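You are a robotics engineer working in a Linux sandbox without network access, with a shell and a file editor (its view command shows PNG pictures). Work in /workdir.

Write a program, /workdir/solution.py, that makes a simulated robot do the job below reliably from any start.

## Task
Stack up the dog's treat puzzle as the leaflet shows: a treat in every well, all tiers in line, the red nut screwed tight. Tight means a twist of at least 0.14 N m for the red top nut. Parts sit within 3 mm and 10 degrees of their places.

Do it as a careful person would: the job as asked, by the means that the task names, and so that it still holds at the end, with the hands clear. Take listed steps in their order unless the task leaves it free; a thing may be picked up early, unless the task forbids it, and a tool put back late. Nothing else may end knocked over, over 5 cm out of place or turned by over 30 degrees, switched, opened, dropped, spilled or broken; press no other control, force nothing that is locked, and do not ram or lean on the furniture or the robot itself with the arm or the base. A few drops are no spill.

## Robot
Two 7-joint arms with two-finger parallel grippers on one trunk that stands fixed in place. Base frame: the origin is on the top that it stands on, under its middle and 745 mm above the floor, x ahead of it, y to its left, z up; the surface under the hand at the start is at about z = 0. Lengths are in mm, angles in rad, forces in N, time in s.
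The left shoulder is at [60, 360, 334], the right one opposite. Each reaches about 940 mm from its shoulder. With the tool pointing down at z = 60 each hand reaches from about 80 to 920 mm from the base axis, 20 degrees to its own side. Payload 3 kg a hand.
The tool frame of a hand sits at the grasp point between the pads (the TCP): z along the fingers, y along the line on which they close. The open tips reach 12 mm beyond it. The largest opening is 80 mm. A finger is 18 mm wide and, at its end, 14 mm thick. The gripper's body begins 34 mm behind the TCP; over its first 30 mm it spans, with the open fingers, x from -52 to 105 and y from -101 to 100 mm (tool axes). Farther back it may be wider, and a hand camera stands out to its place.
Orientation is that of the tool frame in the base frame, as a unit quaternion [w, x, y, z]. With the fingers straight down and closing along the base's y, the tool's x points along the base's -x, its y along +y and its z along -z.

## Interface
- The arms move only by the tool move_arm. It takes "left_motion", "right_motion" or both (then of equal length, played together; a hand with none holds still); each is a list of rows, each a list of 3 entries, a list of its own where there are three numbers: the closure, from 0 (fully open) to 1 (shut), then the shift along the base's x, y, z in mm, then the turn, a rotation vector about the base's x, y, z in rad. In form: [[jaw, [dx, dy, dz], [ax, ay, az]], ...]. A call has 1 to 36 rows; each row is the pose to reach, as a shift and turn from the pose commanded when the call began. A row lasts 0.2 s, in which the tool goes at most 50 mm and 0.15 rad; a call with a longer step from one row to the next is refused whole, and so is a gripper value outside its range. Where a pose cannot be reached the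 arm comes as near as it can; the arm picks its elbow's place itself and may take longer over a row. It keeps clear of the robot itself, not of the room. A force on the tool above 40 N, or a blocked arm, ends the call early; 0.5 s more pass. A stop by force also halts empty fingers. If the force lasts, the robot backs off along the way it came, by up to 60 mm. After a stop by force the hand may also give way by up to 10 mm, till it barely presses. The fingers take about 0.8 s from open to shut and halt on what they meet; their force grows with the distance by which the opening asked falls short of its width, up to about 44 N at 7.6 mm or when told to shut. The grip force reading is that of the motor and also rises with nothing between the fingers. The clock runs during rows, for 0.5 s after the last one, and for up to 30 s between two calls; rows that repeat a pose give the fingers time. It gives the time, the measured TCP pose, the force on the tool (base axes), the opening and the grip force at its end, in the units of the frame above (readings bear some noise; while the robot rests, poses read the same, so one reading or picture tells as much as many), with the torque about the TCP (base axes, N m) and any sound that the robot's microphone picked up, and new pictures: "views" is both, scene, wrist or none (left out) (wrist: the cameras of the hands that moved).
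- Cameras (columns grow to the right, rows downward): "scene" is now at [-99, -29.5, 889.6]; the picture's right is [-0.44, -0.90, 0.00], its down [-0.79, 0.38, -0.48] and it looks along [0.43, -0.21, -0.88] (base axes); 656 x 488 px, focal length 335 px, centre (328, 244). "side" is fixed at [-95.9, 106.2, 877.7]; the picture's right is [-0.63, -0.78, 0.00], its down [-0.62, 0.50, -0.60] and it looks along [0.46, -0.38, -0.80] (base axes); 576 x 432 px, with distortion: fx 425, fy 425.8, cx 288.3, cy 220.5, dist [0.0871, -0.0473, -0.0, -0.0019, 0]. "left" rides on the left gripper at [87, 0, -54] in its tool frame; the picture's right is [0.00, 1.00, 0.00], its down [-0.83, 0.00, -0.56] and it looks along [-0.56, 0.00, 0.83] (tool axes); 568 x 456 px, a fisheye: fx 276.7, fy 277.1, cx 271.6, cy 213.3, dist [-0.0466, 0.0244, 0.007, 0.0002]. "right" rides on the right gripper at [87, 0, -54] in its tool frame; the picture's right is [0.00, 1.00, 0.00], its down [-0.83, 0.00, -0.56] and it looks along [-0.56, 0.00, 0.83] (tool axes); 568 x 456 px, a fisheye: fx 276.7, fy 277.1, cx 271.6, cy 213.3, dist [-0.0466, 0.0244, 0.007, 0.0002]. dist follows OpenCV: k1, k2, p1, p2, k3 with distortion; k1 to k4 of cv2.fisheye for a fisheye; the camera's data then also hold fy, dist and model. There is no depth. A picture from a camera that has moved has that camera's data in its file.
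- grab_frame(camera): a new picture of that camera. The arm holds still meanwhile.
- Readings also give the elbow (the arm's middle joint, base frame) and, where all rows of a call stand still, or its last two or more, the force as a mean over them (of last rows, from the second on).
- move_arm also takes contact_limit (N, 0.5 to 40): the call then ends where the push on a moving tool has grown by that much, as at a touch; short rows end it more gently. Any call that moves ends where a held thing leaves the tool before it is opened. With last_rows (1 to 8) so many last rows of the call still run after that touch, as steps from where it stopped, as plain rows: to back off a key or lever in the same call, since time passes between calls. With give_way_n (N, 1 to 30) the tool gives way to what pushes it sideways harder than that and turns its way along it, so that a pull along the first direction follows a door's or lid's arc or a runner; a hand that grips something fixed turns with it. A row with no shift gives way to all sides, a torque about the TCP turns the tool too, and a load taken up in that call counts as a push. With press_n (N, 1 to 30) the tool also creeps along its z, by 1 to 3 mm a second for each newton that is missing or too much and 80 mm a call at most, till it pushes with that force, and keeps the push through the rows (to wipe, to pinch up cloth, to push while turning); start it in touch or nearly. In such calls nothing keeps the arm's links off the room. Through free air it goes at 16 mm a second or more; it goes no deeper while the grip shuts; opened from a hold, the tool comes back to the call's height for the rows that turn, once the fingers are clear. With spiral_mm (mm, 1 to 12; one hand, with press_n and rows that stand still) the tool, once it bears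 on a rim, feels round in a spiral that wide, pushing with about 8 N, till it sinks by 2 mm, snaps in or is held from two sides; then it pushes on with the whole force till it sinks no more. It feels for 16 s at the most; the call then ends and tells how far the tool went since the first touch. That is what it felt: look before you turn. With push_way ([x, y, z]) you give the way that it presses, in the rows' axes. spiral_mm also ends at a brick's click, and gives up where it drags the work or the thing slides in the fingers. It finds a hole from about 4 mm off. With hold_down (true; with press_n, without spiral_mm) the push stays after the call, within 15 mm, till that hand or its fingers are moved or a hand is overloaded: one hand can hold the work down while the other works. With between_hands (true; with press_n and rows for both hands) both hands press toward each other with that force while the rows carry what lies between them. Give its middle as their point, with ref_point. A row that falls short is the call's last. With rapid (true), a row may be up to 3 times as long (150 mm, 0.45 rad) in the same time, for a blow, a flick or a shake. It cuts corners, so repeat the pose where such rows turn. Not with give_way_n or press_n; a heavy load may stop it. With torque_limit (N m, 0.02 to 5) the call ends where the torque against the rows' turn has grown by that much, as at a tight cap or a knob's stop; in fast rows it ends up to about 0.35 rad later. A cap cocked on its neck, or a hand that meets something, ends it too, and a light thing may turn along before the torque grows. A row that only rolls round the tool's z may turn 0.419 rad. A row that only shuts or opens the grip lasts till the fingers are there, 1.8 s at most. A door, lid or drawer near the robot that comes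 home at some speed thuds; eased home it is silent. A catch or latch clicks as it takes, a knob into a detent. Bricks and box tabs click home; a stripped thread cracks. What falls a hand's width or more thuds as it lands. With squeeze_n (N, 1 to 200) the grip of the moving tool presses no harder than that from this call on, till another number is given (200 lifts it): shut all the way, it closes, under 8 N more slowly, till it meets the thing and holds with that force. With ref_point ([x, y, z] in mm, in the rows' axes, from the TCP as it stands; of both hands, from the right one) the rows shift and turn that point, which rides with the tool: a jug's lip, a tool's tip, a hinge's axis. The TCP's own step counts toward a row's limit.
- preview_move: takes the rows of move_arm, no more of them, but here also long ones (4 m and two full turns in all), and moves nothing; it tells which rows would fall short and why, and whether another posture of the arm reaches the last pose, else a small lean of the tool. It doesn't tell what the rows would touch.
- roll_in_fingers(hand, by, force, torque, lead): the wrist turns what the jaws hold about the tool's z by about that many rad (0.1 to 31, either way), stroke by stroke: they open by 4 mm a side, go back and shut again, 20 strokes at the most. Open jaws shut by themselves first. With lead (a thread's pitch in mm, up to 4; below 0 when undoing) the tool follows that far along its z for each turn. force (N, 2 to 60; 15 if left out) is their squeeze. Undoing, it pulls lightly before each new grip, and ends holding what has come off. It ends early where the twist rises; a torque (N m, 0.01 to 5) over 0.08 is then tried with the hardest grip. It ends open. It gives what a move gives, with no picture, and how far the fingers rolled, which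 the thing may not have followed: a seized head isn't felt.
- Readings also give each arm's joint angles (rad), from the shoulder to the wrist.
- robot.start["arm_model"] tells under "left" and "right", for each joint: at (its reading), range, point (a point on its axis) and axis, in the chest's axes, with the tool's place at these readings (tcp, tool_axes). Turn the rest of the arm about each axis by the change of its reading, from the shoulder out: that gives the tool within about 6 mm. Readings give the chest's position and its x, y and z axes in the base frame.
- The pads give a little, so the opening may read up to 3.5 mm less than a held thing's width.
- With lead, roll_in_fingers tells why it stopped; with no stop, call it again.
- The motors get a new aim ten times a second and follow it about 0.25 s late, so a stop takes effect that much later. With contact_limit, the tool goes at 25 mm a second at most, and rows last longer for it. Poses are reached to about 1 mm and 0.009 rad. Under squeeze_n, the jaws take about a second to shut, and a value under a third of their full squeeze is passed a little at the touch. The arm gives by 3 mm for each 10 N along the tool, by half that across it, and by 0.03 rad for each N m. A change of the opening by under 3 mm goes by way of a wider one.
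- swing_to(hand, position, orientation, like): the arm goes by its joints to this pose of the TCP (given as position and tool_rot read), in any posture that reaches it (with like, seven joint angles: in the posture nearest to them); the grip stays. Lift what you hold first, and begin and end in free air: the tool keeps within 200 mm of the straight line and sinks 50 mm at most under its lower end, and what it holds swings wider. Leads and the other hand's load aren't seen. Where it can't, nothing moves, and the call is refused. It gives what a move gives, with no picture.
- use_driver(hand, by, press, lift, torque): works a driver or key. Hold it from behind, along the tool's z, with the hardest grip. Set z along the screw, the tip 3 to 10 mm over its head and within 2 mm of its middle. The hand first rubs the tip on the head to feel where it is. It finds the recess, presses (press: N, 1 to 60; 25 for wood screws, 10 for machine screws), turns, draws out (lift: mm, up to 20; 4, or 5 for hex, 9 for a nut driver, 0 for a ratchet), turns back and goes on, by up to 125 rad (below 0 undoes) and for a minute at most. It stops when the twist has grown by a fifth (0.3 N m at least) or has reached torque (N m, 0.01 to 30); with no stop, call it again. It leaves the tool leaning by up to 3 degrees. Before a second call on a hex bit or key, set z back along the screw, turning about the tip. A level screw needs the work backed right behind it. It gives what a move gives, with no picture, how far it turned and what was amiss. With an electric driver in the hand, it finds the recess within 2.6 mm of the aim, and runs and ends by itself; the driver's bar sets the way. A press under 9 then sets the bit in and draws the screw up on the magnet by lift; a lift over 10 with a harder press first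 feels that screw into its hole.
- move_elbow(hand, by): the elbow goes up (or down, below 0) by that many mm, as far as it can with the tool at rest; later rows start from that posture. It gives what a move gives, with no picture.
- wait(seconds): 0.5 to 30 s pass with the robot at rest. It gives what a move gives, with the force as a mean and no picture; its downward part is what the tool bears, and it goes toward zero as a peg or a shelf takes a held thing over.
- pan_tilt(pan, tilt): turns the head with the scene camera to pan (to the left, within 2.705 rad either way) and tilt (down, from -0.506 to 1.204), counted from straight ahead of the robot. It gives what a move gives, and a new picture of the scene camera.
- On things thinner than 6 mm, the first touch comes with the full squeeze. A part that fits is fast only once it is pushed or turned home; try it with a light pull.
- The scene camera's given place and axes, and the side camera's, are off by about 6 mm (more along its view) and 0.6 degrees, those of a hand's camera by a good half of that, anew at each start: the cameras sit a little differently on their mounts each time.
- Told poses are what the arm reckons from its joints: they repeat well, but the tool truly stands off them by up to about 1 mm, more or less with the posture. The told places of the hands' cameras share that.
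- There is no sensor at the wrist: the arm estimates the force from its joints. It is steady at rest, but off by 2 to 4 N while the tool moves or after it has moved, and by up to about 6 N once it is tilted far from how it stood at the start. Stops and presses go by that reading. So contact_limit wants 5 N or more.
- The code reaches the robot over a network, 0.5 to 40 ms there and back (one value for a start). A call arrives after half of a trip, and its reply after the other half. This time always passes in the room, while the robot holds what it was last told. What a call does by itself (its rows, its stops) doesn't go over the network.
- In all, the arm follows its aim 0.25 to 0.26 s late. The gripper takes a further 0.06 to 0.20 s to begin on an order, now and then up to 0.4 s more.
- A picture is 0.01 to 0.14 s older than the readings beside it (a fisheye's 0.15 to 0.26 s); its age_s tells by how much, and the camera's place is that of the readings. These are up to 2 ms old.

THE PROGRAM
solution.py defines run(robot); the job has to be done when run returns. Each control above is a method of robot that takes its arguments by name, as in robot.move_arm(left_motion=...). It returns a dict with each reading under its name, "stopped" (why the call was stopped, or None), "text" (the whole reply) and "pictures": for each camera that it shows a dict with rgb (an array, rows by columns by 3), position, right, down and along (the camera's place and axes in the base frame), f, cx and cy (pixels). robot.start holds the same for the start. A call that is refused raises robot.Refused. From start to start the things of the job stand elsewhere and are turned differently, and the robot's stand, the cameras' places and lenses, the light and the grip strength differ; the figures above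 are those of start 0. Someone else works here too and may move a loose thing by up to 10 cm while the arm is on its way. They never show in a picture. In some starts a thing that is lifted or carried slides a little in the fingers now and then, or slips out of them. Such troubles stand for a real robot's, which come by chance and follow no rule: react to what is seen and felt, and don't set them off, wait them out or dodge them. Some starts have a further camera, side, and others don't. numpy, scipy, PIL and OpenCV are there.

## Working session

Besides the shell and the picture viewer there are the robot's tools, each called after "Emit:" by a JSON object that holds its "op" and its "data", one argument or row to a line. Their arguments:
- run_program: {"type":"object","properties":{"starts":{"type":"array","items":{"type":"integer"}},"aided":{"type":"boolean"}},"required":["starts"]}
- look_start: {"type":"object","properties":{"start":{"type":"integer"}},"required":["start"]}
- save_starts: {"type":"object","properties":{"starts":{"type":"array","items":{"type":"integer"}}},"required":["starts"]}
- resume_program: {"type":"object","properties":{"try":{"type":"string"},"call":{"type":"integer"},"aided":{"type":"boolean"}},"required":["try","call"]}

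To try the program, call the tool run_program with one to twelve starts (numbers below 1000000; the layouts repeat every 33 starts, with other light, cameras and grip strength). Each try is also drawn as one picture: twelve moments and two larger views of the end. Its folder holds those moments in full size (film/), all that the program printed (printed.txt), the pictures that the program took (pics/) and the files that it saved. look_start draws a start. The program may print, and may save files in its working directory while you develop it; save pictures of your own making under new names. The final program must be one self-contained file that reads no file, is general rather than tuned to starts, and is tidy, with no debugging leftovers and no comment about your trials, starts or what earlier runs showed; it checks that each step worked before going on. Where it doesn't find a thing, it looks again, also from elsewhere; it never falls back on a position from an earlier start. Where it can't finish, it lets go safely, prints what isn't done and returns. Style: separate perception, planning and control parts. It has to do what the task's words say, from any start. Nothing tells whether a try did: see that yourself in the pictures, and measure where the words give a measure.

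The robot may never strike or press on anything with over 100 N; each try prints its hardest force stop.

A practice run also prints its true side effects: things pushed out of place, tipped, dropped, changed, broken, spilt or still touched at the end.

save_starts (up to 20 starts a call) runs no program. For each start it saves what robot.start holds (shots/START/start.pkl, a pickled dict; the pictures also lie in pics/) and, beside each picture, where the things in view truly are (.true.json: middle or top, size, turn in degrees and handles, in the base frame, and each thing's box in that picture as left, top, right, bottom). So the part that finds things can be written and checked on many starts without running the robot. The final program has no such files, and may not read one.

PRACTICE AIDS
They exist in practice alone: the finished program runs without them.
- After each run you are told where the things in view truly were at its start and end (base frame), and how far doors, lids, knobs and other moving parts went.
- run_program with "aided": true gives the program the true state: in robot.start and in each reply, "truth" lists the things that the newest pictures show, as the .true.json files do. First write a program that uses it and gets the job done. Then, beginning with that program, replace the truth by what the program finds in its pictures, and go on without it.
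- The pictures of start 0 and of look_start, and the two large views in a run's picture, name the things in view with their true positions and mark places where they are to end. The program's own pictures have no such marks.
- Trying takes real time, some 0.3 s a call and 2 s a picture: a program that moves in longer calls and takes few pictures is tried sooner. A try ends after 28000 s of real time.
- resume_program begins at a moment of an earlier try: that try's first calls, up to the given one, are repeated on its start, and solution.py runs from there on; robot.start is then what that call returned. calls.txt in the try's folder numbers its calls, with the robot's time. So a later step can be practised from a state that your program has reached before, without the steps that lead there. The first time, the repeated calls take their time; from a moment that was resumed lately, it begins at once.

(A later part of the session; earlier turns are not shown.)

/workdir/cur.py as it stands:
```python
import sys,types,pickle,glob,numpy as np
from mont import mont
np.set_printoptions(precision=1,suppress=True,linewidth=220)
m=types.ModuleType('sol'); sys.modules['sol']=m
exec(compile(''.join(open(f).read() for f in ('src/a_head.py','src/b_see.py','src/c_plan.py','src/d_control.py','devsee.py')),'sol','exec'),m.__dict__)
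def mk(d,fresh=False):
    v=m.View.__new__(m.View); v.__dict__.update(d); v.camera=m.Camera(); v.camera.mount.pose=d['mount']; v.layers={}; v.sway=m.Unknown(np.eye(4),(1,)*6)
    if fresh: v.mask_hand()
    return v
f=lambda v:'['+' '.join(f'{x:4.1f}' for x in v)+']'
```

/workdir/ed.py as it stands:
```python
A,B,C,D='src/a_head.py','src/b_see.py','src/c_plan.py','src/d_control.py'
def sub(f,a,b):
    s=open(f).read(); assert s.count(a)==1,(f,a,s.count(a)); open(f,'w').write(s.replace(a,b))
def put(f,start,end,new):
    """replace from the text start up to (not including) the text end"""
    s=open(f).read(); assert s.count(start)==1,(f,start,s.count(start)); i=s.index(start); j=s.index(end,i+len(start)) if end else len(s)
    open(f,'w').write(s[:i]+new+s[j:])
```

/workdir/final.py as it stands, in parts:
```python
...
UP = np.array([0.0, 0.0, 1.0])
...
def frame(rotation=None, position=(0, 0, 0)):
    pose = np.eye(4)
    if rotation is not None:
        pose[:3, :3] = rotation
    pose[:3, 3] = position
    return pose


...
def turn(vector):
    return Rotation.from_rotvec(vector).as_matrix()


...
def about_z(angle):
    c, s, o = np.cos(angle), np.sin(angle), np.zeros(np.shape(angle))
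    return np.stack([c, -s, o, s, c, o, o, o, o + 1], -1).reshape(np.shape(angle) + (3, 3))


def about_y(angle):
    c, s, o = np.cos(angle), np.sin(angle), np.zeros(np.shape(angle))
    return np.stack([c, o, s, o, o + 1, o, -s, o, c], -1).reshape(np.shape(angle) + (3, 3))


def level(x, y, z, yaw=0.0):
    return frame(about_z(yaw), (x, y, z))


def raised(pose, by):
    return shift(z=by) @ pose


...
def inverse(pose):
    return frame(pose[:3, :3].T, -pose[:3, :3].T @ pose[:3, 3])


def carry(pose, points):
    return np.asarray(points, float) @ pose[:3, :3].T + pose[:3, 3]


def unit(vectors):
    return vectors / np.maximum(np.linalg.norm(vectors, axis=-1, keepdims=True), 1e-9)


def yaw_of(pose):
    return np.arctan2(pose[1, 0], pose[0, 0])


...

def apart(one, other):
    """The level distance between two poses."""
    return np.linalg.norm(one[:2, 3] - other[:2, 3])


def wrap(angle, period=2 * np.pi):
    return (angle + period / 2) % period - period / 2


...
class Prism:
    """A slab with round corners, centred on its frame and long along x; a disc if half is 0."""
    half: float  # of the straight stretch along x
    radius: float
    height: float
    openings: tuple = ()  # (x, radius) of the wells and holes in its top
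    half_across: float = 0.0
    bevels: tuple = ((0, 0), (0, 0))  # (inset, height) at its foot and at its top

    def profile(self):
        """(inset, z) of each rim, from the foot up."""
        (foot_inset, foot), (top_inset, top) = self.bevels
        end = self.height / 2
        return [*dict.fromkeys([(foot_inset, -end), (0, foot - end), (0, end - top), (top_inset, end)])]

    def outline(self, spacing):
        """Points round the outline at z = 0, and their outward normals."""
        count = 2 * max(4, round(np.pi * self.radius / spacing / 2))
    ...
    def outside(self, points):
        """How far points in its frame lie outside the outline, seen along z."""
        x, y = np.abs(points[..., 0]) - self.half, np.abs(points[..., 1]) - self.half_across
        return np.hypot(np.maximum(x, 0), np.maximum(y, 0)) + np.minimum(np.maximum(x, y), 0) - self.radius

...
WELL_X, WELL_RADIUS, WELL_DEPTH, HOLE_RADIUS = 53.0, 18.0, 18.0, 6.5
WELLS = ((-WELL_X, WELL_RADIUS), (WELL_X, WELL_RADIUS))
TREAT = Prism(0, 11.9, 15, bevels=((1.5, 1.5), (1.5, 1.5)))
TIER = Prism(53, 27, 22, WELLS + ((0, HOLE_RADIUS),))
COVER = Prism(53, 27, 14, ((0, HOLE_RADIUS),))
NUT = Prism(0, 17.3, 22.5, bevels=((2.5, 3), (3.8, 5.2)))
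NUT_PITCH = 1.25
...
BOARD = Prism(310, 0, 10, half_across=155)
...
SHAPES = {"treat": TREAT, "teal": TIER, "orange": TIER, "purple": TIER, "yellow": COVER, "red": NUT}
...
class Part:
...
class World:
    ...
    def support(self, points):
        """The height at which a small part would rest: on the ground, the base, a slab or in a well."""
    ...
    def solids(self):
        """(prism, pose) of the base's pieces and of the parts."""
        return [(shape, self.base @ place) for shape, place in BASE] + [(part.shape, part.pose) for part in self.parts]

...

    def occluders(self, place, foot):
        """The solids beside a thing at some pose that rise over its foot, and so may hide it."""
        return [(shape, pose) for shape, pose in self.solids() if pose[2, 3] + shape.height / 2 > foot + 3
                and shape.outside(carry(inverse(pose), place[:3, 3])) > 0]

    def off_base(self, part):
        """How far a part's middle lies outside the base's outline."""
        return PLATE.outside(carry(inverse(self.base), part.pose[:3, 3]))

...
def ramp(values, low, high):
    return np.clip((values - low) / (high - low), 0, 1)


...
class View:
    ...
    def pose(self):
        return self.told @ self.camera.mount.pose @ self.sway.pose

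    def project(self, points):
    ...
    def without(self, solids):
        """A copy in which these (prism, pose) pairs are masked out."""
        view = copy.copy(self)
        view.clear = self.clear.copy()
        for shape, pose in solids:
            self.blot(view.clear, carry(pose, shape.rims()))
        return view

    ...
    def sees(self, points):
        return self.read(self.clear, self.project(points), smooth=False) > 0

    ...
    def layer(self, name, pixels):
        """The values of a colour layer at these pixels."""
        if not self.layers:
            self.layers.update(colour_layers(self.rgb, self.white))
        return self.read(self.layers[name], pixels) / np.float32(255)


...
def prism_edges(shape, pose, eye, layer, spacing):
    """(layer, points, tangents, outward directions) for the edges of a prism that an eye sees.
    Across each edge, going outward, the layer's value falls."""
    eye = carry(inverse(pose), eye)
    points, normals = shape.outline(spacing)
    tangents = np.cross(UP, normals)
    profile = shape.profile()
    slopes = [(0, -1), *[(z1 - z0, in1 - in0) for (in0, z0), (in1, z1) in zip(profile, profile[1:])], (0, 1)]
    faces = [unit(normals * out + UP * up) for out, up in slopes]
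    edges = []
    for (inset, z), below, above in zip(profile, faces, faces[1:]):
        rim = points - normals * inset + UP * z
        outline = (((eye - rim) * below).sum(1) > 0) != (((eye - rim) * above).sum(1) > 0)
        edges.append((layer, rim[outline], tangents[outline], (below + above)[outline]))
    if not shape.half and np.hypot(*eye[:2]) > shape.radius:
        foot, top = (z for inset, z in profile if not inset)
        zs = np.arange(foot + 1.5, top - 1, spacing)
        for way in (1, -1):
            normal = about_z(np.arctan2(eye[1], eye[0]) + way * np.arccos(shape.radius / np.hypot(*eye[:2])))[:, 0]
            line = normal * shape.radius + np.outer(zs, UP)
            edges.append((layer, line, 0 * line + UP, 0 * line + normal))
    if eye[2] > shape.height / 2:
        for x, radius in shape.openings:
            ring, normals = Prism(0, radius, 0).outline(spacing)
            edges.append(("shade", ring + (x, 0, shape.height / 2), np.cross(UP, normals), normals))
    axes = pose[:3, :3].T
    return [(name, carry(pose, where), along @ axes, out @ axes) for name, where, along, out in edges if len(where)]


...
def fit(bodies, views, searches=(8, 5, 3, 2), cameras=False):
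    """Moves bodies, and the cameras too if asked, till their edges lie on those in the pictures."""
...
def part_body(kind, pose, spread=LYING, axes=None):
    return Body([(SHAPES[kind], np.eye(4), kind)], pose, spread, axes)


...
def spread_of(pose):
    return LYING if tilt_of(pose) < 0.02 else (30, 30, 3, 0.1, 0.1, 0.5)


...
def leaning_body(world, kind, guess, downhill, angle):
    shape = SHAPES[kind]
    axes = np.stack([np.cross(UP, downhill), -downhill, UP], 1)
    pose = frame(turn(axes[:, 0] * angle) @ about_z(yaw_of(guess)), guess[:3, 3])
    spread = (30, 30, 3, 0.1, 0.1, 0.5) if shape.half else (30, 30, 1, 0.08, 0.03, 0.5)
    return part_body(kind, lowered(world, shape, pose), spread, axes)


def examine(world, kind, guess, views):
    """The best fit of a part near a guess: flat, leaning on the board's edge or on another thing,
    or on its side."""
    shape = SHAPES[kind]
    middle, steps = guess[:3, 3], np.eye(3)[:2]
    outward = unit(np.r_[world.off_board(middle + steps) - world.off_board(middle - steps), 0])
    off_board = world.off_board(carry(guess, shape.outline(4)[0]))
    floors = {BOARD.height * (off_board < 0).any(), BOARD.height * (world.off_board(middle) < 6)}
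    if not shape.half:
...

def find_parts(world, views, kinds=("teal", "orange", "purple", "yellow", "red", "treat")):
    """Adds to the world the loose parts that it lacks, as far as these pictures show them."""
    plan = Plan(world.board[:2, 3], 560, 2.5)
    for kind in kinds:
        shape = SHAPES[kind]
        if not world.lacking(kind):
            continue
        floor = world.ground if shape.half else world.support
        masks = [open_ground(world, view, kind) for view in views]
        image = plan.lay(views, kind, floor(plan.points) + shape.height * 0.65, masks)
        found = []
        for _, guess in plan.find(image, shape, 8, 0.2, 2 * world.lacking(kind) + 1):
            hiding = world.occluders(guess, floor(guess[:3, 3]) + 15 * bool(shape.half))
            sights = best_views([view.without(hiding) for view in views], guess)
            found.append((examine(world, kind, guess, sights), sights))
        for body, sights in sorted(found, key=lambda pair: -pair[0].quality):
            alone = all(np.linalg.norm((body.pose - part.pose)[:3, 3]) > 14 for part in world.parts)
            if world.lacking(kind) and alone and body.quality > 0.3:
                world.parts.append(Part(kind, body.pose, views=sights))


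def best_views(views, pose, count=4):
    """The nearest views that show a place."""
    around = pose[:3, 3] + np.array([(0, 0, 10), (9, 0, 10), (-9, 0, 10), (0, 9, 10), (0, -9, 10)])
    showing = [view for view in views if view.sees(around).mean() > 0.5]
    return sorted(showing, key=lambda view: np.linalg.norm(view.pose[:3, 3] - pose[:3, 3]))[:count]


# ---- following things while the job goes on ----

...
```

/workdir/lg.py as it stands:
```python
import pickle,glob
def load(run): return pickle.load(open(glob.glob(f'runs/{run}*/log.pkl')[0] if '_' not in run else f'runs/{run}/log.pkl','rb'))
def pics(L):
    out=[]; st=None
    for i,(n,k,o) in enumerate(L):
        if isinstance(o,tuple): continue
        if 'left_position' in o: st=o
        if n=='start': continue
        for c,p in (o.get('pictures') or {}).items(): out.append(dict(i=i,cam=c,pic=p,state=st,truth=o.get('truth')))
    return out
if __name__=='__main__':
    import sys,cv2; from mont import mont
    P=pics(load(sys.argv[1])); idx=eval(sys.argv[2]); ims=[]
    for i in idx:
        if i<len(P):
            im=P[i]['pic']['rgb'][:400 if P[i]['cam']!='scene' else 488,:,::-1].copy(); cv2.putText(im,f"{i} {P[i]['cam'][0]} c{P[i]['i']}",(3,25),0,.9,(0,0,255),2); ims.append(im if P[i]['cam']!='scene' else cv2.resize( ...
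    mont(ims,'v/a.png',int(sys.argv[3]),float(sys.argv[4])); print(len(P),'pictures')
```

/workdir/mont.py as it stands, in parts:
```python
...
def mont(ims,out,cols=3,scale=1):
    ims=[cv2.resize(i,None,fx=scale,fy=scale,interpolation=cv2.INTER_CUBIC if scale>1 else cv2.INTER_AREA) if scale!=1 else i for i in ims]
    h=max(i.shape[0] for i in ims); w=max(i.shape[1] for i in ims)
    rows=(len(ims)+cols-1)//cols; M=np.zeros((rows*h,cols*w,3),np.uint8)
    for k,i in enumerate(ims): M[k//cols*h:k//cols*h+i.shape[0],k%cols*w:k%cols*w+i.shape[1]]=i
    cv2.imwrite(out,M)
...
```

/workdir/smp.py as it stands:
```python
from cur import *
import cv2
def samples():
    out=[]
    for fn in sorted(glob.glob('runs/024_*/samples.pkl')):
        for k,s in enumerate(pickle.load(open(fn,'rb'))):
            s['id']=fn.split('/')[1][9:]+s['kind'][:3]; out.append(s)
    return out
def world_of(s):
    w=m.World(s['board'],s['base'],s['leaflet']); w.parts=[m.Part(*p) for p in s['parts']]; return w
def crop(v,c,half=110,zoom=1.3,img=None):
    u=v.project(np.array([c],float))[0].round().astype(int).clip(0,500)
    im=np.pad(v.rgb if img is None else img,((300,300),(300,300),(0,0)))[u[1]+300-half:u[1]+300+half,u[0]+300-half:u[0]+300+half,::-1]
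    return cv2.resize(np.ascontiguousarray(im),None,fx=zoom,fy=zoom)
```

```bash
cd /workdir && cp -r src src_023 && python3 - <<'E'
from ed import *
sub(A,'''    bevels: tuple = ((0, 0), (0, 0))  # (inset, height) at its foot and at its top
''','''    bevels: tuple = ((0, 0), (0, 0))  # (inset, height) at its foot and at its top
    underside: tuple = ()  # the openings in it
''')
sub(A,'''TREAT = Prism(0, 11.9''','''HOLE = ((0, HOLE_RADIUS),)
TREAT = Prism(0, 11.9''')
sub(A,'''TIER = Prism(53, 27, 22, WELLS + ((0, HOLE_RADIUS),))
COVER = Prism(53, 27, 14, ((0, HOLE_RADIUS),))
NUT = Prism(0, 17.3, 22.5, bevels=((2.5, 3), (3.8, 5.2)))''','''TIER = Prism(53, 27, 22, WELLS + HOLE, underside=HOLE)
COVER = Prism(53, 27, 14, HOLE, underside=HOLE)
NUT = Prism(0, 17.3, 22.5, bevels=((2.5, 3), (3.8, 5.2)), underside=((0, 4.3),))''')
sub(A,'''def apart(one, other):''','''def turned_over(pose):
    return pose @ np.diag([1.0, -1.0, -1.0, 1.0])


def apart(one, other):''')
sub(B,'''    if eye[2] > shape.height / 2:
        for x, radius in shape.openings:
            ring, normals = Prism(0, radius, 0).outline(spacing)
            edges.append(("shade", ring + (x, 0, shape.height / 2), np.cross(UP, normals), normals))
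''','''    if abs(eye[2]) > shape.height / 2:
        for x, radius in shape.openings if eye[2] > 0 else shape.underside:
            ring, normals = Prism(0, radius, 0).outline(spacing)
            middle = (x, 0, np.sign(eye[2]) * shape.height / 2)
            edges.append(("shade", ring + middle, np.cross(UP, normals), normals))
''')
put(B,'def examine(world','def find_parts','''MARKS = {TIER: (1, WELLS), COVER: (1, WELLS), NUT: (-1, NUT.underside), TREAT: (1, ())}


def marks_agree(shape, pose, views):
    """Above 0 if the pictures show the dark marks on the face that has them at this pose, below 0 if
    on the other face. The marks are a tier's wells, the cover's paw prints and the nut's hole."""
    marked_side, marks = MARKS[shape]
    vote = 0.0
    for view, (x, radius) in product(views, marks):
        facing = unit(carry(inverse(pose), view.pose[:3, 3]) - (x, 0, 0))[2]
        rings = np.multiply.outer(np.r_[radius * np.array([0.2, 0.5, 0.8]), radius + 4.5], Prism(0, 1, 0).outline(0.3)[0])
        points = carry(pose, rings + (x, 0, np.sign(facing) * shape.height / 2))
        if abs(facing) > 0.3 and view.sees(points).mean() > 0.9:
            light = view.layer("light", view.project(points))
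            darker = np.median(light[3]) - np.percentile(light[:3], 25)
            vote += facing * marked_side * (2 * ramp(darker, 0.1, 0.4) - 1)
    return vote


def resting_bodies(world, kind, guess):
    """The part near a guess as it would lie flat, and as it would lean on the board's edge or lie on its side."""
    shape, middle, steps = SHAPES[kind], guess[:3, 3], np.eye(3)[:2]
    outward = unit(np.r_[world.off_board(middle + steps) - world.off_board(middle - steps), 0])
    off_board = world.off_board(carry(guess, shape.outline(4)[0]))
    floors = {BOARD.height * (off_board < 0).any(), BOARD.height * (world.off_board(middle) < 6)}
    askew = []
    if np.abs(off_board).min() < 8:
        angles = (0.12, 0.28) if shape.half else (0.42, 0.6)
        askew += [leaning_body(world, kind, guess, outward, angle) for angle in angles]
    if not shape.half:
        floor = float(world.support(middle))
        floors = floors | {floor} if floor < 25 else {floor}
        yaws = np.arctan2(outward[1], outward[0]) + np.radians(np.arange(-75, 76, 30))
        askew += [part_body(kind, level(*middle[:2], floor + shape.radius, yaw) @ frame(about_y(np.pi / 2)))
                  for yaw in yaws]
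    return [part_body(kind, level(*middle[:2], z + shape.height / 2, yaw_of(guess))) for z in floors], askew


def tumbled_bodies(kind, guess, views):
    """The part in any attitude, at the place where its colour shows in all the pictures."""
    shape = SHAPES[kind]
    reach, step = shape.half + shape.radius + 25, 6 if shape.half else 3
    points = guess[:3, 3] * (1, 1, 0) + np.mgrid[-reach:reach:step, -reach:reach:step, step:140:step].T.reshape(-1, 1, 3)
    weights = np.prod([np.where(view.sees(points), view.layer(kind, view.project(points)), 0.6) for view in views], 0)
    points, weights = points[:, 0], weights[:, 0] ** 2 + 1e-9
    middle = np.average(points, 0, weights)
    if shape.half:
        long = np.linalg.eigh(np.cov(points.T, aweights=weights))[1][:, -1]
        heading = about_z(np.arctan2(long[1], long[0]))
        attitudes = [heading @ about_y(-np.arcsin(long[2]) * share) @ turn((roll, 0, 0))
                     for share in (1, 0.4) for roll in np.radians((0, 30, -30, 60, -60, 90))]
    else:
        attitudes = [about_z(yaw) @ about_y(tilt) for tilt in (0.4, 1.1) for yaw in np.arange(6) * np.pi / 3]
    return [part_body(kind, frame(axes, middle), (20, 20, 20, 0.4, 0.4, 0.4)) for axes in attitudes]


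def examine(world, kind, guess, views):
    """The best fit of a part near a guess. Of fits that are about as good, the simpler one wins."""
    shape = SHAPES[kind]

    def best_of(bodies, searches=(9, 6, 4, 3, 2) if shape.half else (6, 4, 3, 2)):
        for body in bodies:
            fit([body], views, searches)
        best = max(bodies, key=lambda body: body.quality)
        if marks_agree(shape, best.pose, views) < 0:
            best.pose, best.belief = turned_over(best.pose), turned_over(best.belief)
            fit([best], views, (3, 2, 2))
        return best

    flat, askew = resting_bodies(world, kind, guess)
    if guess[2, 3] > 0:
        askew.append(part_body(kind, guess, spread_of(guess)))
    best = best_of(flat)
    if askew:
        best = max(best, best_of(askew), key=lambda body: body.quality * (1.08 if body is best else 1.0))
    if best.quality < 0.7 and len(views) > 1:
        tumbled = best_of(tumbled_bodies(kind, best.pose, views), (16, 11, 7, 5, 3, 2) if shape.half else (8, 6, 4, 3, 2))
        best = tumbled if tumbled.quality > best.quality + 0.1 else best
    return best


''')
E
python3 t_drop.py all
```

```text
Traceback (most recent call last):
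  File "/workdir/t_drop.py", line 14, in <module>
    m.examine=ex; m.find_parts(w,V,(kind,)); m.examine=E
                  ~~~~~~~~~~~~^^^^^^^^^^^^^
  File "sol", line 828, in find_parts
  File "/workdir/t_drop.py", line 13, in ex
    b=E(*a); Q.append(b); return b
  File "sol", line 809, in examine
  File "sol", line 776, in tumbled_bodies
  File "sol", line 418, in sees
  File "sol", line 414, in read
cv2.error: OpenCV(4.12.0) /io/opencv/modules/imgproc/src/imgwarp.cpp:1713: error: (-215:Assertion failed) dst.cols < SHRT_MAX && dst.rows < SHRT_MAX && src.cols < SHRT_MAX && src.rows < SHRT_MAX in function 'remap'
```

```bash
cd /workdir && python3 - <<'E'
from ed import *
sub(B,'''step:140:step].T.reshape(-1, 1, 3)
''','''step:140:step].T
''')
sub(B,'''    points, weights = points[:, 0], weights[:, 0] ** 2 + 1e-9
''','''    points, weights = points.reshape(-1, 3), weights.ravel() ** 2 + 1e-9
''')
sub(B,'''        angles = (0.12, 0.28) if shape.half else (0.42, 0.6)
        askew += [leaning_body(world, kind, guess, outward, angle) for angle in angles]
''','''        angles = (0.12, 0.28) if shape.half else (0.42, 0.6)
        leaning = [leaning_body(world, kind, guess, outward, angle) for angle in angles]
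        askew += [body for body in leaning if Part(kind, body.pose).foot < 5]
''')
E
python3 t_drop.py all; python3 t_drop.py two; cat t_survey.py
```

```text
0tre BAD 4 [-100.5 -94.0 -40.1] tilt 90/0 q 0.49 1.8s
12yel NOT FOUND 35 [np.float64(0.26)]
20tre BAD 4 [ 1.3 -1.4 -5.5] tilt 0/20 q 0.47 1.8s
21yel BAD 4 [ 0.7  0.4 -7.9] tilt 0/11 q 0.39 1.2s
bad 4
0pur BAD 2 [ 0.8 -2.0 -14.0] tilt 0/39 q 0.32 1.4s
0tre BAD 2 [28.3 -55.3 -30.1] tilt 90/0 q 0.41 0.9s
12red BAD 2 [ 0.3 -1.3  3.9] tilt 9/0 q 0.85 1.3s
12pur BAD 2 [-0.2 -9.6  6.5] tilt 6/1 q 0.50 1.3s
12yel BAD 2 [ 5.2  2.9 -26.0] tilt 0/35 q 0.31 0.9s
12tre BAD 2 [69.1 -78.2 -56.5] tilt 0/1 q 0.67 0.8s
16red BAD 2 [ 0.4 -0.5  4.6] tilt 13/1 q 0.76 0.9s
16ora NOT FOUND 90 [np.float64(0.18)]
16yel BAD 2 [27.6 14.8 -64.0] tilt 0/58 q 0.33 1.2s
20ora BAD 2 [-1.1 -1.2 -8.0] tilt 0/16 q 0.33 1.8s
20pur BAD 2 [ 2.7  2.3 -9.0] tilt 0/21 q 0.32 0.9s
20tre BAD 2 [-0.1 -0.4  8.4] tilt 54/20 q 0.69 0.9s
21yel BAD 2 [-3.8 -3.8 -8.0] tilt 0/11 q 0.35 0.7s
23red BAD 2 [ 1.4 -0.5  2.6] tilt 43/1 q 0.58 0.9s
23pur NOT FOUND 90 [np.float64(0.19), np.float64(0.16)]
23yel BAD 2 [ 0.5 -1.1 -11.0] tilt 0/17 q 0.70 0.4s
25red BAD 2 [-0.6 -0.2  1.7] tilt 43/3 q 0.79 0.7s
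25tea BAD 2 [-3.8 -3.9  9.2] tilt 21/22 q 0.39 0.8s
9pur BAD 2 [ 1.7 -2.3 -7.0] tilt 180/165 q 0.49 0.8s
bad 19
import sys,time,numpy as np,glob,pickle
for f in ('src/a_head.py','src/b_see.py','devworld.py','devsee.py'): exec(compile(open(f).read(),f,'exec'))
np.set_printoptions(precision=1,suppress=True,linewidth=200)
def survey(run):
    L=load(run); cams={c:Camera() for c in ('scene','left','right')}
    w=find_stage(View(L[0][2]['pictures']['scene'],cams['scene']))
    E=[e for e in pics(L) if e['cam']!='scene']; O=[e for e in E if e['pic']['position'][2]>240]; V=[mkview(e,cams) for e in O]
    ok=settle_stage(w,V); find_parts(w,V); return L,cams,w,E,O,V,ok
if __name__=='__main__':
  runs=sorted(glob.glob('runs/01[34]_*'))
  for run in eval('runs'+sys.argv[1]):
    t=time.time(); L,cams,w,E,O,V,ok=survey(run[5:])
    from tools_truth import truth; T=truth_world(truth(int(run.split('start')[1])%33))
    e=lambda a,b:f"{(a-b)[:2,3]} {np.degrees(wrap(yaw_of(a)-yaw_of(b),np.pi)):.1f}"
    print(run[9:],len(V),ok,'board',e(w.board,T.board),'base',e(w.base,T.base),'leaf',e(w.leaflet,T.leaflet),'mounts',cams['left'].mount.pose[:3,3],cams['right'].mount.pose[:3,3],f'{time.time()-t:.0f}s')
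    out=[]
    for p in T.parts:
        c=[q for q in w.parts if q.kind==p.kind and apart(q.pose,p.pose)<15]
        if not c: out.append(f'MISS-{p.kind}{p.pose[:2,3]}'); continue
        q=c[0]; w.parts.remove(q); a,b=np.degrees([tilt_of(p.pose),min(tilt_of(q.pose),np.pi-tilt_of(q.pose))])
        out.append(f"{p.kind[:3]} {np.linalg.norm((p.pose-q.pose)[:3,3]):.1f}"+(f" t{a:.0f}>{b:.0f}" if max(a,b)>1 else ''))
    print('   ',', '.join(out),*[f'EXTRA-{q.kind}{q.pose[:2,3]}' for q in w.parts],flush=True)
```

```bash
cd /workdir && cat > z.py <<'E'
from smp import *
for s in samples():
    if not s['truth'] or s['kind'] in('red','treat') or len(s['views'])<4: continue
    w=world_of(s); t=s['truth']; g=m.level(*t['centre'][:2],0,np.radians(t['yaw'])); out=[]
    for sl in (slice(0,2),slice(1,4),slice(0,4)):
        V=[mk(d).without(w.occluders(g,25)) for d in s['views'][sl]]
        B=m.tumbled_bodies(s['kind'],g,V); p=B[0].pose.copy()
        for b in B: m.fit([b],V,(16,11,7,5,3,2))
        q=sorted(b.quality for b in B)
        out.append(f"{f(p[:3,3]-t['centre'])} p{np.degrees(np.arcsin(p[2,0])):.0f} y{m.wrap(np.degrees(m.yaw_of(p))-t['yaw'],180):.0f} q{q[-1]:.2f} n{sum(x>q[-1]-.05 for x in q)}")
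    print(s['id'],t['tilt'],' | '.join(out))
E
python3 z.py
```

```text
0tea 151 [ 1.1  6.5 17.1] p-21 y-2 q0.50 n2 | [ 0.2  2.3  4.0] p-4 y1 q0.53 n4 | [ 2.5  1.1  0.7] p-4 y2 q0.52 n4
0ora 19 [17.9 17.2 19.6] p-17 y15 q0.32 n3 | [-0.4 13.2 10.6] p-15 y12 q0.52 n1 | [-0.2  5.4  2.6] p-13 y6 q0.79 n4
0pur 39 [-14.1 -3.7 17.3] p-4 y-1 q0.25 n4 | [-6.9 -1.4  3.4] p6 y-2 q0.84 n4 | [-3.6 -1.1  1.1] p3 y1 q0.84 n4
12tea 172 [11.0  7.2 20.6] p-25 y20 q0.16 n8 | [-0.1  0.8 27.8] p19 y11 q0.60 n3 | [ 1.8  1.7 10.8] p-2 y1 q0.58 n4
12ora 178 [-4.2 -2.0 17.0] p-1 y3 q0.59 n2 | [-4.1 -1.7  9.2] p2 y5 q0.59 n2 | [ 0.0 -1.7  4.6] p0 y2 q0.59 n2
12pur 1 [-0.6 -15.5  2.2] p1 y1 q0.92 n2 | [-0.3 -5.6 -9.1] p-0 y-5 q0.84 n6 | [-2.0  0.0 -10.7] p3 y-5 q0.85 n4
12yel 35 [-5.3 31.5 18.1] p-7 y23 q0.21 n3 | [11.5 27.5 11.0] p1 y-2 q0.17 n6 | [ 1.2 29.2  2.5] p-1 y3 q0.12 n10
16ora 90 [-12.2 14.1 15.4] p16 y-58 q0.13 n1 | [-4.5  7.7  6.1] p2 y-7 q0.33 n2 | [ 0.1  4.3  3.9] p0 y-1 q0.62 n2
16yel 58 [10.9  2.7 -26.4] p48 y44 q0.58 n1 | [ 5.9  3.7 -26.7] p49 y-10 q0.68 n1 | [-2.8 -4.8 -34.5] p54 y-16 q0.79 n2
20ora 16 [-13.5 -5.8 22.4] p8 y36 q0.12 n12 | [-8.0 -4.2 11.4] p7 y18 q0.17 n9 | [-3.0 -1.7  7.9] p2 y5 q0.85 n4
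20pur 21 [-4.2 -11.0 20.9] p21 y19 q0.19 n5 | [-1.9 -5.1 11.1] p6 y7 q0.85 n2 | [-1.7 -2.3  6.9] p2 y2 q0.85 n4
20yel 21 [ 4.5  7.8 27.4] p-24 y7 q0.97 n6 | [-1.5  7.1 17.8] p-5 y4 q0.93 n4 | [-9.3  3.1 11.6] p-6 y5 q0.93 n3
21pur 19 [-2.6 -7.4 21.5] p-6 y6 q0.82 n3 | [-2.8 -2.7 12.8] p2 y6 q0.89 n4 | [ 0.6 -3.5  6.4] p-0 y3 q0.85 n4
21yel 11 [26.9 -20.3 24.5] p-42 y-49 q0.13 n7 | [11.2 -9.2 12.4] p-16 y-15 q0.45 n1 | [20.0 -6.6  8.1] p-10 y-2 q0.42 n3
23pur 90 [-12.9  8.9 17.5] p8 y26 q0.10 n10 | [-7.6  3.9  7.8] p6 y9 q0.19 n6 | [-3.7 -0.7  4.3] p1 y2 q0.77 n2
23yel 17 [-14.6  3.2 28.1] p-24 y-73 q0.36 n1 | [-17.2  6.6 14.6] p-25 y-10 q0.94 n4 | [-17.3 14.3  8.0] p-19 y-13 q0.87 n2
25tea 22 [-3.0 -7.4 13.9] p-4 y-13 q0.38 n4 | [-3.5 -3.8  6.0] p7 y-3 q0.89 n6 | [-1.2 -3.3  3.0] p2 y-0 q0.90 n6
9ora 180 [ 5.3  1.2 19.0] p-20 y-2 q0.58 n4 | [-0.1 -0.3 10.6] p1 y1 q0.59 n4 | [-0.6 -0.5  8.5] p-1 y1 q0.58 n4
9pur 165 [-9.8 -4.8 28.2] p-10 y-6 q0.57 n4 | [-3.5 -4.1 11.3] p-4 y-5 q0.59 n4 | [-1.8 -3.5 10.7] p-2 y-2 q0.56 n6
9yel 0 [ 5.5 -2.4  1.4] p-3 y0 q0.82 n6 | [ 0.1 -4.1 -6.2] p-2 y-2 q0.84 n6 | [-0.7 -3.9 -7.7] p-0 y-1 q0.82 n6
```

```bash
cd /workdir && grep -n "occluders\|\.views" src/*.py && python3 - <<'E'
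from ed import *
put(A,'    def occluders(','    def off_base','''    def occluders(self, part, eye):
        """The solids beside a part that may hide it from an eye, or be taken for it."""
        rims = carry(part.pose, part.shape.rims(12))
        rays = rims + unit(eye - rims) * np.arange(6, 150, 6)[:, None, None]
        found = []
        for shape, pose in self.solids():
            local = carry(inverse(pose), rays)
            between = ((shape.outside(local) < 3) & (np.abs(local[..., 2]) < shape.height / 2)).any()
            confusing = (shape is TREAT or not part.shape.half) and pose[2, 3] + shape.height / 2 > rims[:, 2].min() + 3
            if (between or confusing) and shape.outside(carry(inverse(pose), part.pose[:3, 3])) > 0:
                found.append((shape, pose))
        return found

''')
put(B,'def tumbled_bodies(','def find_parts','''def tumbled_bodies(kind, guess, views):
    """The part at any height and in any attitude, where its colour shows in all the pictures.
    Each body comes from a random search that narrows down on the best of its draws."""
    shape, dice = SHAPES[kind], np.random.default_rng(0)
    rims = shape.rims(14 if shape.half else 8)
    starts = [(roll, 0, 0) for roll in (0, 0.5, -0.5, 1.1, -1.1, 1.57)]
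    if not shape.half:
        starts = [about_z(yaw)[:, 0] * tilt for tilt in (0.4, 1.1) for yaw in np.arange(6) * np.pi / 3]
    bodies = []
    for start in starts:
        axes = about_z(yaw_of(guess))
        mean, spread = np.r_[guess[:2, 3], 40, 0, 0, 0], np.array([20, 20, 25, 0.15, 0.4, 0.3])
        for _ in range(10):
            draws = dice.normal(mean, spread, (150, 6))
            points = rims @ (axes @ turn(draws[:, 3:]) @ turn(start)).transpose(0, 2, 1) + draws[:, None, :3]
            score = sum(np.maximum(view.layer(kind, view.project(points)), 0.5 * ~view.sees(points)) for view in views)
            best = draws[np.argsort((score * (points[..., 2] > -2)).sum(1))[-20:]]
            mean, spread = best.mean(0), 0.3 * spread + 0.8 * best.std(0)
        bodies.append(part_body(kind, frame(axes @ turn(mean[3:]) @ turn(start), mean[:3]), (20, 20, 20, 0.4, 0.4, 0.4)))
    return bodies


def sights_of(world, part, views):
    """The views, with what may hide a part masked out."""
    return [view.without(world.occluders(part, view.pose[:3, 3])) for view in views]


def examine(world, kind, guess, views):
    """The best fit of a part near a guess. Of fits that are about as good, the simpler one wins."""
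    shape = SHAPES[kind]
    searches = (9, 6, 4, 3, 2) if shape.half else (6, 4, 3, 2)

    def best_of(bodies):
        for body in bodies:
            body.views = sights_of(world, Part(kind, body.pose), views)
            fit([body], [], searches)
        best = max(bodies, key=lambda body: body.quality)
        if marks_agree(shape, best.pose, best.views) < 0:
            best.pose, best.belief = turned_over(best.pose), turned_over(best.belief)
            fit([best], [], (3, 2, 2))
        return best

    flat, askew = resting_bodies(world, kind, guess)
    best = flat = best_of(flat)
    askew = best_of(askew + [part_body(kind, guess, spread_of(guess))])
    if askew.quality > 1.08 * flat.quality:
        best = askew
    if best.quality < 0.75 and len(views) > 1:
        tumbled = best_of(tumbled_bodies(kind, guess, flat.views))
        if tumbled.quality > best.quality + 0.1:
            best = tumbled
    return best


''')
sub(B,'''            hiding = world.occluders(guess, floor(guess[:3, 3]) + 15 * bool(shape.half))
            sights = best_views([view.without(hiding) for view in views], guess)
            found.append((examine(world, kind, guess, sights), sights))
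        for body, sights in sorted''','''            part = Part(kind, raised(guess, floor(guess[:3, 3]) + shape.height / 2))
            part.views = best_views(world, part, views)
            if part.views:
                found.append((examine(world, kind, part.pose, part.views), part.views))
        for body, sights in sorted''')
put(B,'def best_views(','# ---- following','''def best_views(world, part, views, count=4):
    """The nearest views that show a part."""
    around = part.pose[:3, 3] + np.array([(0, 0, 0), (9, 0, 0), (-9, 0, 0), (0, 9, 0), (0, -9, 0)])
    showing = [view for view, sight in zip(views, sights_of(world, part, views)) if sight.sees(around).mean() > 0.5]
    return sorted(showing, key=lambda view: np.linalg.norm((view.pose - part.pose)[:3, 3]))[:count]


''')
E
python3 t_drop.py all; python3 t_drop.py two
```

```text
src/a_head.py:288:    def occluders(self, place, foot):
src/b_see.py:151:        self.pieces, self.views = pieces, views
src/b_see.py:225:            for view in body.views or views:
src/b_see.py:504:            hiding = world.occluders(guess, floor(guess[:3, 3]) + 15 * bool(shape.half))
src/b_see.py:529:        sight = view.without(world.occluders(part.pose, part.foot))
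src/b_see.py:537:        part.views = [sight] + part.views[:2] * int(apart(body.pose, part.pose) < 5)
src/b_see.py:539:            body = examine(world, part.kind, body.pose, part.views)
src/b_see.py:541:            fit([body], part.views, (3, 2))
src/b_see.py:557:        base.views = [view.without(world.post() + slabs) for view in views]
src/b_see.py:560:            top.views = [view.without(world.post()) for view in views]
src/d_control.py:294:            views.append(view.without(world.occluders(part.pose, part.foot)))
src/d_control.py:315:        self.world.load, self.placed, load.part.seated, load.part.views = load, None, False, []
src/d_control.py:362:        part.pose, part.views = shift(*stroke.way) @ part.pose, []
src/d_control.py:501:                part.pose, part.views, part.seated, self.placed = body.pose, views, False, None
0tre BAD 4 [-100.5 -94.0 -40.1] tilt 90/0 q 0.49 3.4s
12red BAD 4 [-0.1 -0.9  1.1] tilt 12/0 q 0.66 3.8s
12ora BAD 4 [ 0.7 -1.6  0.8] tilt 164/178 q 0.62 2.1s
16yel NOT FOUND 58 [np.float64(0.26), np.float64(0.17), np.float64(0.25)]
16tre NOT FOUND 90 [np.float64(0.28)]
20ora BAD 4 [ 1.7  0.4 -7.9] tilt 0/16 q 0.45 2.8s
20pur BAD 4 [-1.4  0.5  0.6] tilt 30/21 q 0.56 1.3s
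20tre BAD 4 [-105.5 -77.5 -11.1] tilt 90/20 q 0.48 3.0s
9yel BAD 4 [ 1.1 -1.0 -0.0] tilt 31/0 q 0.50 2.0s
bad 9
0tre NOT FOUND 0 [np.float64(0.28), np.float64(0.25), np.float64(0.29)]
12red BAD 2 [ 0.4 -1.4  3.7] tilt 7/0 q 0.86 2.2s
12ora BAD 2 [ 1.5 -3.2  2.6] tilt 46/178 q 0.34 1.7s
16red BAD 2 [ 0.5 -0.2  3.8] tilt 18/1 q 0.77 1.4s
16ora BAD 2 [15.4 11.2 -1.7] tilt 91/90 q 0.35 0.9s
16yel BAD 2 [27.6 14.8 -64.0] tilt 0/58 q 0.33 1.5s
16tre BAD 2 [-106.7 -106.3 -4.5] tilt 0/90 q 0.48 0.8s
20ora BAD 2 [32.2 -28.4 -2.1] tilt 141/16 q 0.36 1.7s
20tre BAD 2 [ 1.5 -2.6 -15.5] tilt 0/20 q 0.73 0.9s
21pur BAD 2 [-0.4  1.3 -8.0] tilt 0/19 q 0.37 0.8s
23yel BAD 2 [ 1.6 -2.0 -11.0] tilt 0/17 q 0.60 0.5s
25tea BAD 2 [ 0.9  0.4 -10.0] tilt 0/22 q 0.53 0.5s
9yel BAD 2 [ 1.0 -0.5  0.4] tilt 12/0 q 0.62 1.2s
bad 13
```

```bash
cd /workdir && cat > z.py <<'E'
from smp import *
for s in samples():
    if s['id'] not in sys.argv[1:]: continue
    w=world_of(s); t=s['truth']; g=m.level(*t['centre'][:2],21,np.radians(t['yaw']))
    V0=[mk(d) for d in s['views']]; V=m.sights_of(w,m.Part(s['kind'],g),V0)
    d=lambda p:f"{f(p[:3,3]-t['centre'])} p{np.degrees(np.arcsin(p[2,0])):.0f} r{np.degrees(np.arctan2(p[2,1],p[2,2])):.0f} y{m.wrap(np.degrees(m.yaw_of(p))-t['yaw'],180):.0f}"
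    print(s['id'],t['tilt'])
    for b in m.tumbled_bodies(s['kind'],g,V)[:6]:
        o=d(b.pose); b.views=m.sights_of(w,m.Part(s['kind'],b.pose),V0)
        m.fit([b],[],(9,6,4,3,2)); o+=f' > {d(b.pose)} q{b.quality:.2f}'
        m.fit([b],[],(14,10,7,5,3,2)); print('  ',o,f'> {d(b.pose)} q{b.quality:.2f}')
E
python3 z.py 20ora 20pur 9yel 16yel
```

```text
16yel 58
   [18.2 34.2 -54.7] p1 r-11 y-1 > [11.8 31.1 -50.9] p10 r0 y-0 q0.12 > [10.2 28.8 -44.7] p14 r-9 y2 q0.14
   [20.9 34.6 -50.1] p8 r22 y-3 > [17.7 31.8 -40.3] p16 r9 y-5 q0.08 > [17.2 28.1 -37.2] p17 r5 y-8 q0.12
   [16.6 32.8 -52.6] p6 r-26 y-0 > [11.7 28.1 -47.8] p13 r-15 y2 q0.10 > [ 7.7 23.5 -35.1] p25 r-14 y3 q0.17
   [19.0 41.7 -19.0] p-41 r85 y7 > [17.4 41.4 -16.1] p-41 r87 y13 q0.07 > [17.7 42.2 -18.8] p-41 r86 y15 q0.08
   [17.5 41.4 -38.5] p-10 r-63 y3 > [13.5 36.3 -32.6] p-14 r-60 y10 q0.10 > [12.8 36.4 -32.7] p-15 r-58 y11 q0.11
   [21.6 37.8 -44.6] p1 r116 y-1 > [23.4 37.5 -44.0] p6 r108 y-5 q0.03 > [25.9 40.9 -44.9] p2 r105 y-8 q0.04
20ora 16
   [-49.0 -7.8 -4.9] p-2 r-4 y44 > [-44.5 -6.9  3.1] p6 r-4 y41 q0.13 > [-42.7 -6.9  6.4] p11 r5 y41 q0.14
   [-52.0  0.4  4.1] p1 r51 y34 > [-48.0 -0.4  4.2] p-1 r47 y37 q0.08 > [-45.7 -3.6 17.9] p11 r44 y40 q0.12
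   [-51.8 -5.5 -2.4] p-1 r-24 y42 > [-49.5 -6.7 -0.8] p-3 r-27 y45 q0.11 > [-47.2 -7.6  3.6] p-1 r-22 y44 q0.12
   [-50.3  6.5  5.2] p-3 r75 y30 > [-45.9  5.1  5.1] p-4 r74 y32 q0.08 > [-44.4  6.4  2.8] p-6 r73 y31 q0.11
   [-7.3 -3.7  2.1] p-0 r-68 y5 > [-5.3 -4.5  2.3] p1 r-60 y4 q0.14 > [-1.1 -0.4  0.3] p1 r-41 y-0 q0.36
   [-50.1  8.3  2.9] p-2 r82 y26 > [-48.5  8.6  2.6] p-6 r84 y24 q0.08 > [-47.4  8.7  5.2] p-5 r87 y23 q0.09
20pur 21
   [-0.8  0.8 -8.3] p-2 r4 y1 > [-1.5  0.9 -1.3] p-0 r-7 y1 q0.48 > [-1.4  0.3  0.5] p0 r-22 y0 q0.85
   [-1.0 -0.4 -2.7] p-1 r48 y0 > [-1.1  0.2 -0.7] p-0 r28 y0 q0.35 > [-1.4  0.5  0.6] p-1 r16 y0 q0.47
   [-0.8  0.6 -2.7] p-1 r-39 y1 > [-1.4  0.3  0.5] p-0 r-22 y0 q0.85 > [-1.4  0.3  0.5] p-0 r-22 y0 q0.85
   [-0.9  0.1 -1.9] p-1 r92 y-0 > [-0.6 -0.2  1.6] p-3 r89 y-0 q0.09 > [ 1.3  0.5  5.9] p-9 r89 y-0 q0.10
   [-0.6  1.1 -0.9] p-2 r-73 y0 > [-1.2  1.3  1.0] p-1 r-65 y0 q0.22 > [-1.5  0.8  0.7] p-0 r-34 y0 q0.47
   [-0.1 -0.4 -2.5] p-1 r84 y-0 > [-0.2  0.7  1.0] p-4 r81 y-1 q0.10 > [-0.4  1.3  0.4] p-3 r77 y-1 q0.12
9yel 0
   [ 0.9 -2.7 -11.7] p-4 r-105 y0 > [ 3.5 -2.8 -3.4] p-1 r-114 y1 q0.15 > [ 0.9 -0.9  0.6] p-1 r-150 y-0 q0.52
   [ 0.7 -3.9 -16.4] p1 r60 y-1 > [-0.1 -4.2 -14.3] p8 r40 y-0 q0.29 > [ 1.6 -0.5 -2.0] p3 r20 y-1 q0.45
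   [-1.3  0.0 -10.6] p-1 r-60 y-1 > [-1.0  1.6 -6.8] p-0 r-43 y-1 q0.36 > [ 1.0 -0.3 -1.3] p1 r-17 y-0 q0.53
   [ 0.9 -4.9 -13.7] p-2 r62 y-1 > [ 1.6 -1.9 -1.8] p0 r35 y-1 q0.44 > [ 1.1 -0.8  0.5] p0 r2 y-1 q0.75
   [-2.7 -1.8 -13.5] p-5 r-97 y-1 > [-4.5  3.3 -11.9] p0 r-110 y-0 q0.18 > [-3.1  5.4 -7.2] p4 r-112 y-1 q0.28
   [-0.5 -2.2 -11.2] p-5 r76 y-1 > [-0.9 -0.1 -4.9] p-4 r70 y-4 q0.11 > [ 0.6  0.5  0.9] p1 r40 y-1 q0.41
```

```bash
cd /workdir && python3 - <<'E'
from ed import *
sub(B,'''    starts = [(roll, 0, 0) for roll in (0, 0.5, -0.5, 1.1, -1.1, 1.57)]
''','''    starts = [(roll, 0, 0) for roll in (0, 0.5, -0.5, 1.1, -1.1, 1.57)] + [(0, 0.8, 0), (0, -0.8, 0)]
''')
sub(B,'''np.r_[guess[:2, 3], 40, 0, 0, 0], np.array([20, 20, 25, 0.15, 0.4, 0.3])''','''np.r_[guess[:2, 3], 45, 0, 0, 0], np.array([20, 20, 25, 0.08, 0.3, 0.3])''')
sub(B,'''0.5 * ~view.sees(points)''','''0.3 * ~view.sees(points)''')
sub(B,'''    searches = (9, 6, 4, 3, 2) if shape.half else (6, 4, 3, 2)

    def best_of(bodies):
''','''
    def best_of(bodies, searches=(9, 6, 4, 3, 2) if shape.half else (6, 4, 3, 2)):
''')
sub(B,'''best_of(tumbled_bodies(kind, guess, flat.views))''','''best_of(tumbled_bodies(kind, guess, flat.views), (14, 14, 10, 10, 7, 5, 3) * bool(shape.half) + (9, 7, 7, 5, 5, 4, 3, 2))''')
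E
python3 t_drop.py all; python3 t_drop.py two
```

```text
0tre BAD 4 [-100.5 -94.0 -40.1] tilt 90/0 q 0.49 4.4s
12tea BAD 4 [ 0.4  0.3  0.7] tilt 165/172 q 0.67 2.7s
12ora BAD 4 [ 0.6 -0.8  0.7] tilt 4/178 q 0.63 4.5s
16tre NOT FOUND 90 [np.float64(0.28)]
20tre BAD 4 [-108.5 -79.9 -9.8] tilt 38/20 q 0.73 2.7s
9pur BAD 4 [ 0.2 -1.7  0.3] tilt 153/165 q 0.71 2.7s
bad 6
0tre NOT FOUND 0 [np.float64(0.28), np.float64(0.25), np.float64(0.29)]
12red BAD 2 [ 0.4 -1.4  3.7] tilt 7/0 q 0.87 2.5s
12ora BAD 2 [ 0.8 -1.1  0.8] tilt 4/178 q 0.62 3.4s
16red BAD 2 [ 0.5 -0.3  4.1] tilt 17/1 q 0.77 2.0s
16yel BAD 2 [27.6 14.8 -64.0] tilt 0/58 q 0.33 2.8s
16tre NOT FOUND 90 [np.float64(0.16)]
20tre BAD 2 [ 1.1 -1.8 -5.5] tilt 0/20 q 0.62 1.1s
23red BAD 2 [ 1.4 -0.5  2.8] tilt 41/1 q 0.59 2.0s
23yel BAD 2 [ 1.6 -2.0 -11.0] tilt 0/17 q 0.60 0.6s
25red BAD 2 [-0.6 -0.2  1.6] tilt 42/3 q 0.80 1.4s
25tea BAD 2 [ 0.9  0.4 -10.0] tilt 0/22 q 0.53 0.5s
9pur BAD 2 [ 0.3 -2.0 -0.1] tilt 152/165 q 0.69 1.5s
bad 12
```

```bash
cd /workdir && cat devsee.py; cat > z.py <<'E'
from smp import *
ims=[]
for s in samples():
    if s['id'] not in sys.argv[1:]: continue
    w=world_of(s); t=s['truth']; g=m.level(*t['centre'],np.radians(t['yaw']))
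    V0=[mk(d) for d in s['views']]; V=m.sights_of(w,m.Part(s['kind'],g),V0)
    b=m.examine(w,s['kind'],g,V0); print(s['id'],t['centre'],t['tilt'],f(b.pose[:3,3]),f(b.pose[:3,2]),round(b.quality,2),[round(m.marks_agree(m.SHAPES[s['kind']],b.pose,[v]),2) for v in V])
    for v in V:
        img=v.rgb.copy(); img[v.clear==0]//=2
        for u in v.project(m.carry(b.pose,m.SHAPES[s['kind']].rims(3))).round().astype(int): cv2.circle(img,tuple(map(int,u)),0,(0,255,0))
        big=m.SHAPES[s['kind']].half>0
        ims.append(crop(v,t['centre'],120 if big else 50,1.0 if big else 2.4,img))
mont(ims,'v/b.png',4,1)
E
python3 z.py 12ora 16tre 0tre 20tre
```

```text
from lg import *
def qpose(p,q): return frame(Rotation.from_quat([*q[1:],q[0]]).as_matrix(),p)
def mkview(e,cams):
    c=e['cam']; st=e['state']
    return View(e['pic'],cams[c]) if c=='scene' else View(e['pic'],cams[c],qpose(st[c+'_position'],st[c+'_tool_rot']),st[c+'_opening'])
def draw(view,bodies,scale=2,box=None,layer=None):
    im=view.rgb[...,::-1] if layer is None else cv2.cvtColor((np.clip(view.layer(layer),0,1)*255).astype(np.uint8),cv2.COLOR_GRAY2BGR)
    im=cv2.resize(np.where(view.clear[...,None]>0,im,im//2),None,fx=scale,fy=scale,interpolation=cv2.INTER_CUBIC)
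    for b in bodies:
        for shape,place,layer in b.pieces:
            for name,P,t,o in prism_edges(shape,b.pose@place,view.pose[:3,3],layer,3):
                for u in (view.project(P)+.5)*scale-.5:
                    if 0<=u[0]<im.shape[1] and 0<=u[1]<im.shape[0]: cv2.circle(im,tuple((u*16).astype(int).tolist()),10,(0,255,0),-1,cv2.LINE_AA,4)
    if box is not None:
        c,r=box; u=(view.project(c)*scale).astype(int); im=cv2.getRectSubPix(im,(2*r,2*r),tuple(map(float,u)))
    return im
0tre [362.0, -306.0, 52.0] 0 [361.7 -305.2 52.5] [ 0.0  0.0  1.0] 0.85 [0.0, 0.0, 0.0, 0.0]
12ora [465.0, -259.0, 35.0] 178 [465.5 -259.9 35.1] [ 0.0  0.0 -1.0] 0.8 [np.float64(1.84), np.float64(1.86), np.float64(1.86), np.float64(1.75)]
16tre [483.0, -289.0, 22.0] 90 [483.5 -288.9 21.9] [-0.2  1.0 -0.0] 0.59 [0.0, 0.0, 0.0, 0.0]
20tre [432.0, -289.0, 33.0] 20 [431.7 -289.3 33.0] [ 0.0 -0.0  1.0] 0.64 [0.0, 0.0, 0.0, 0.0]
```

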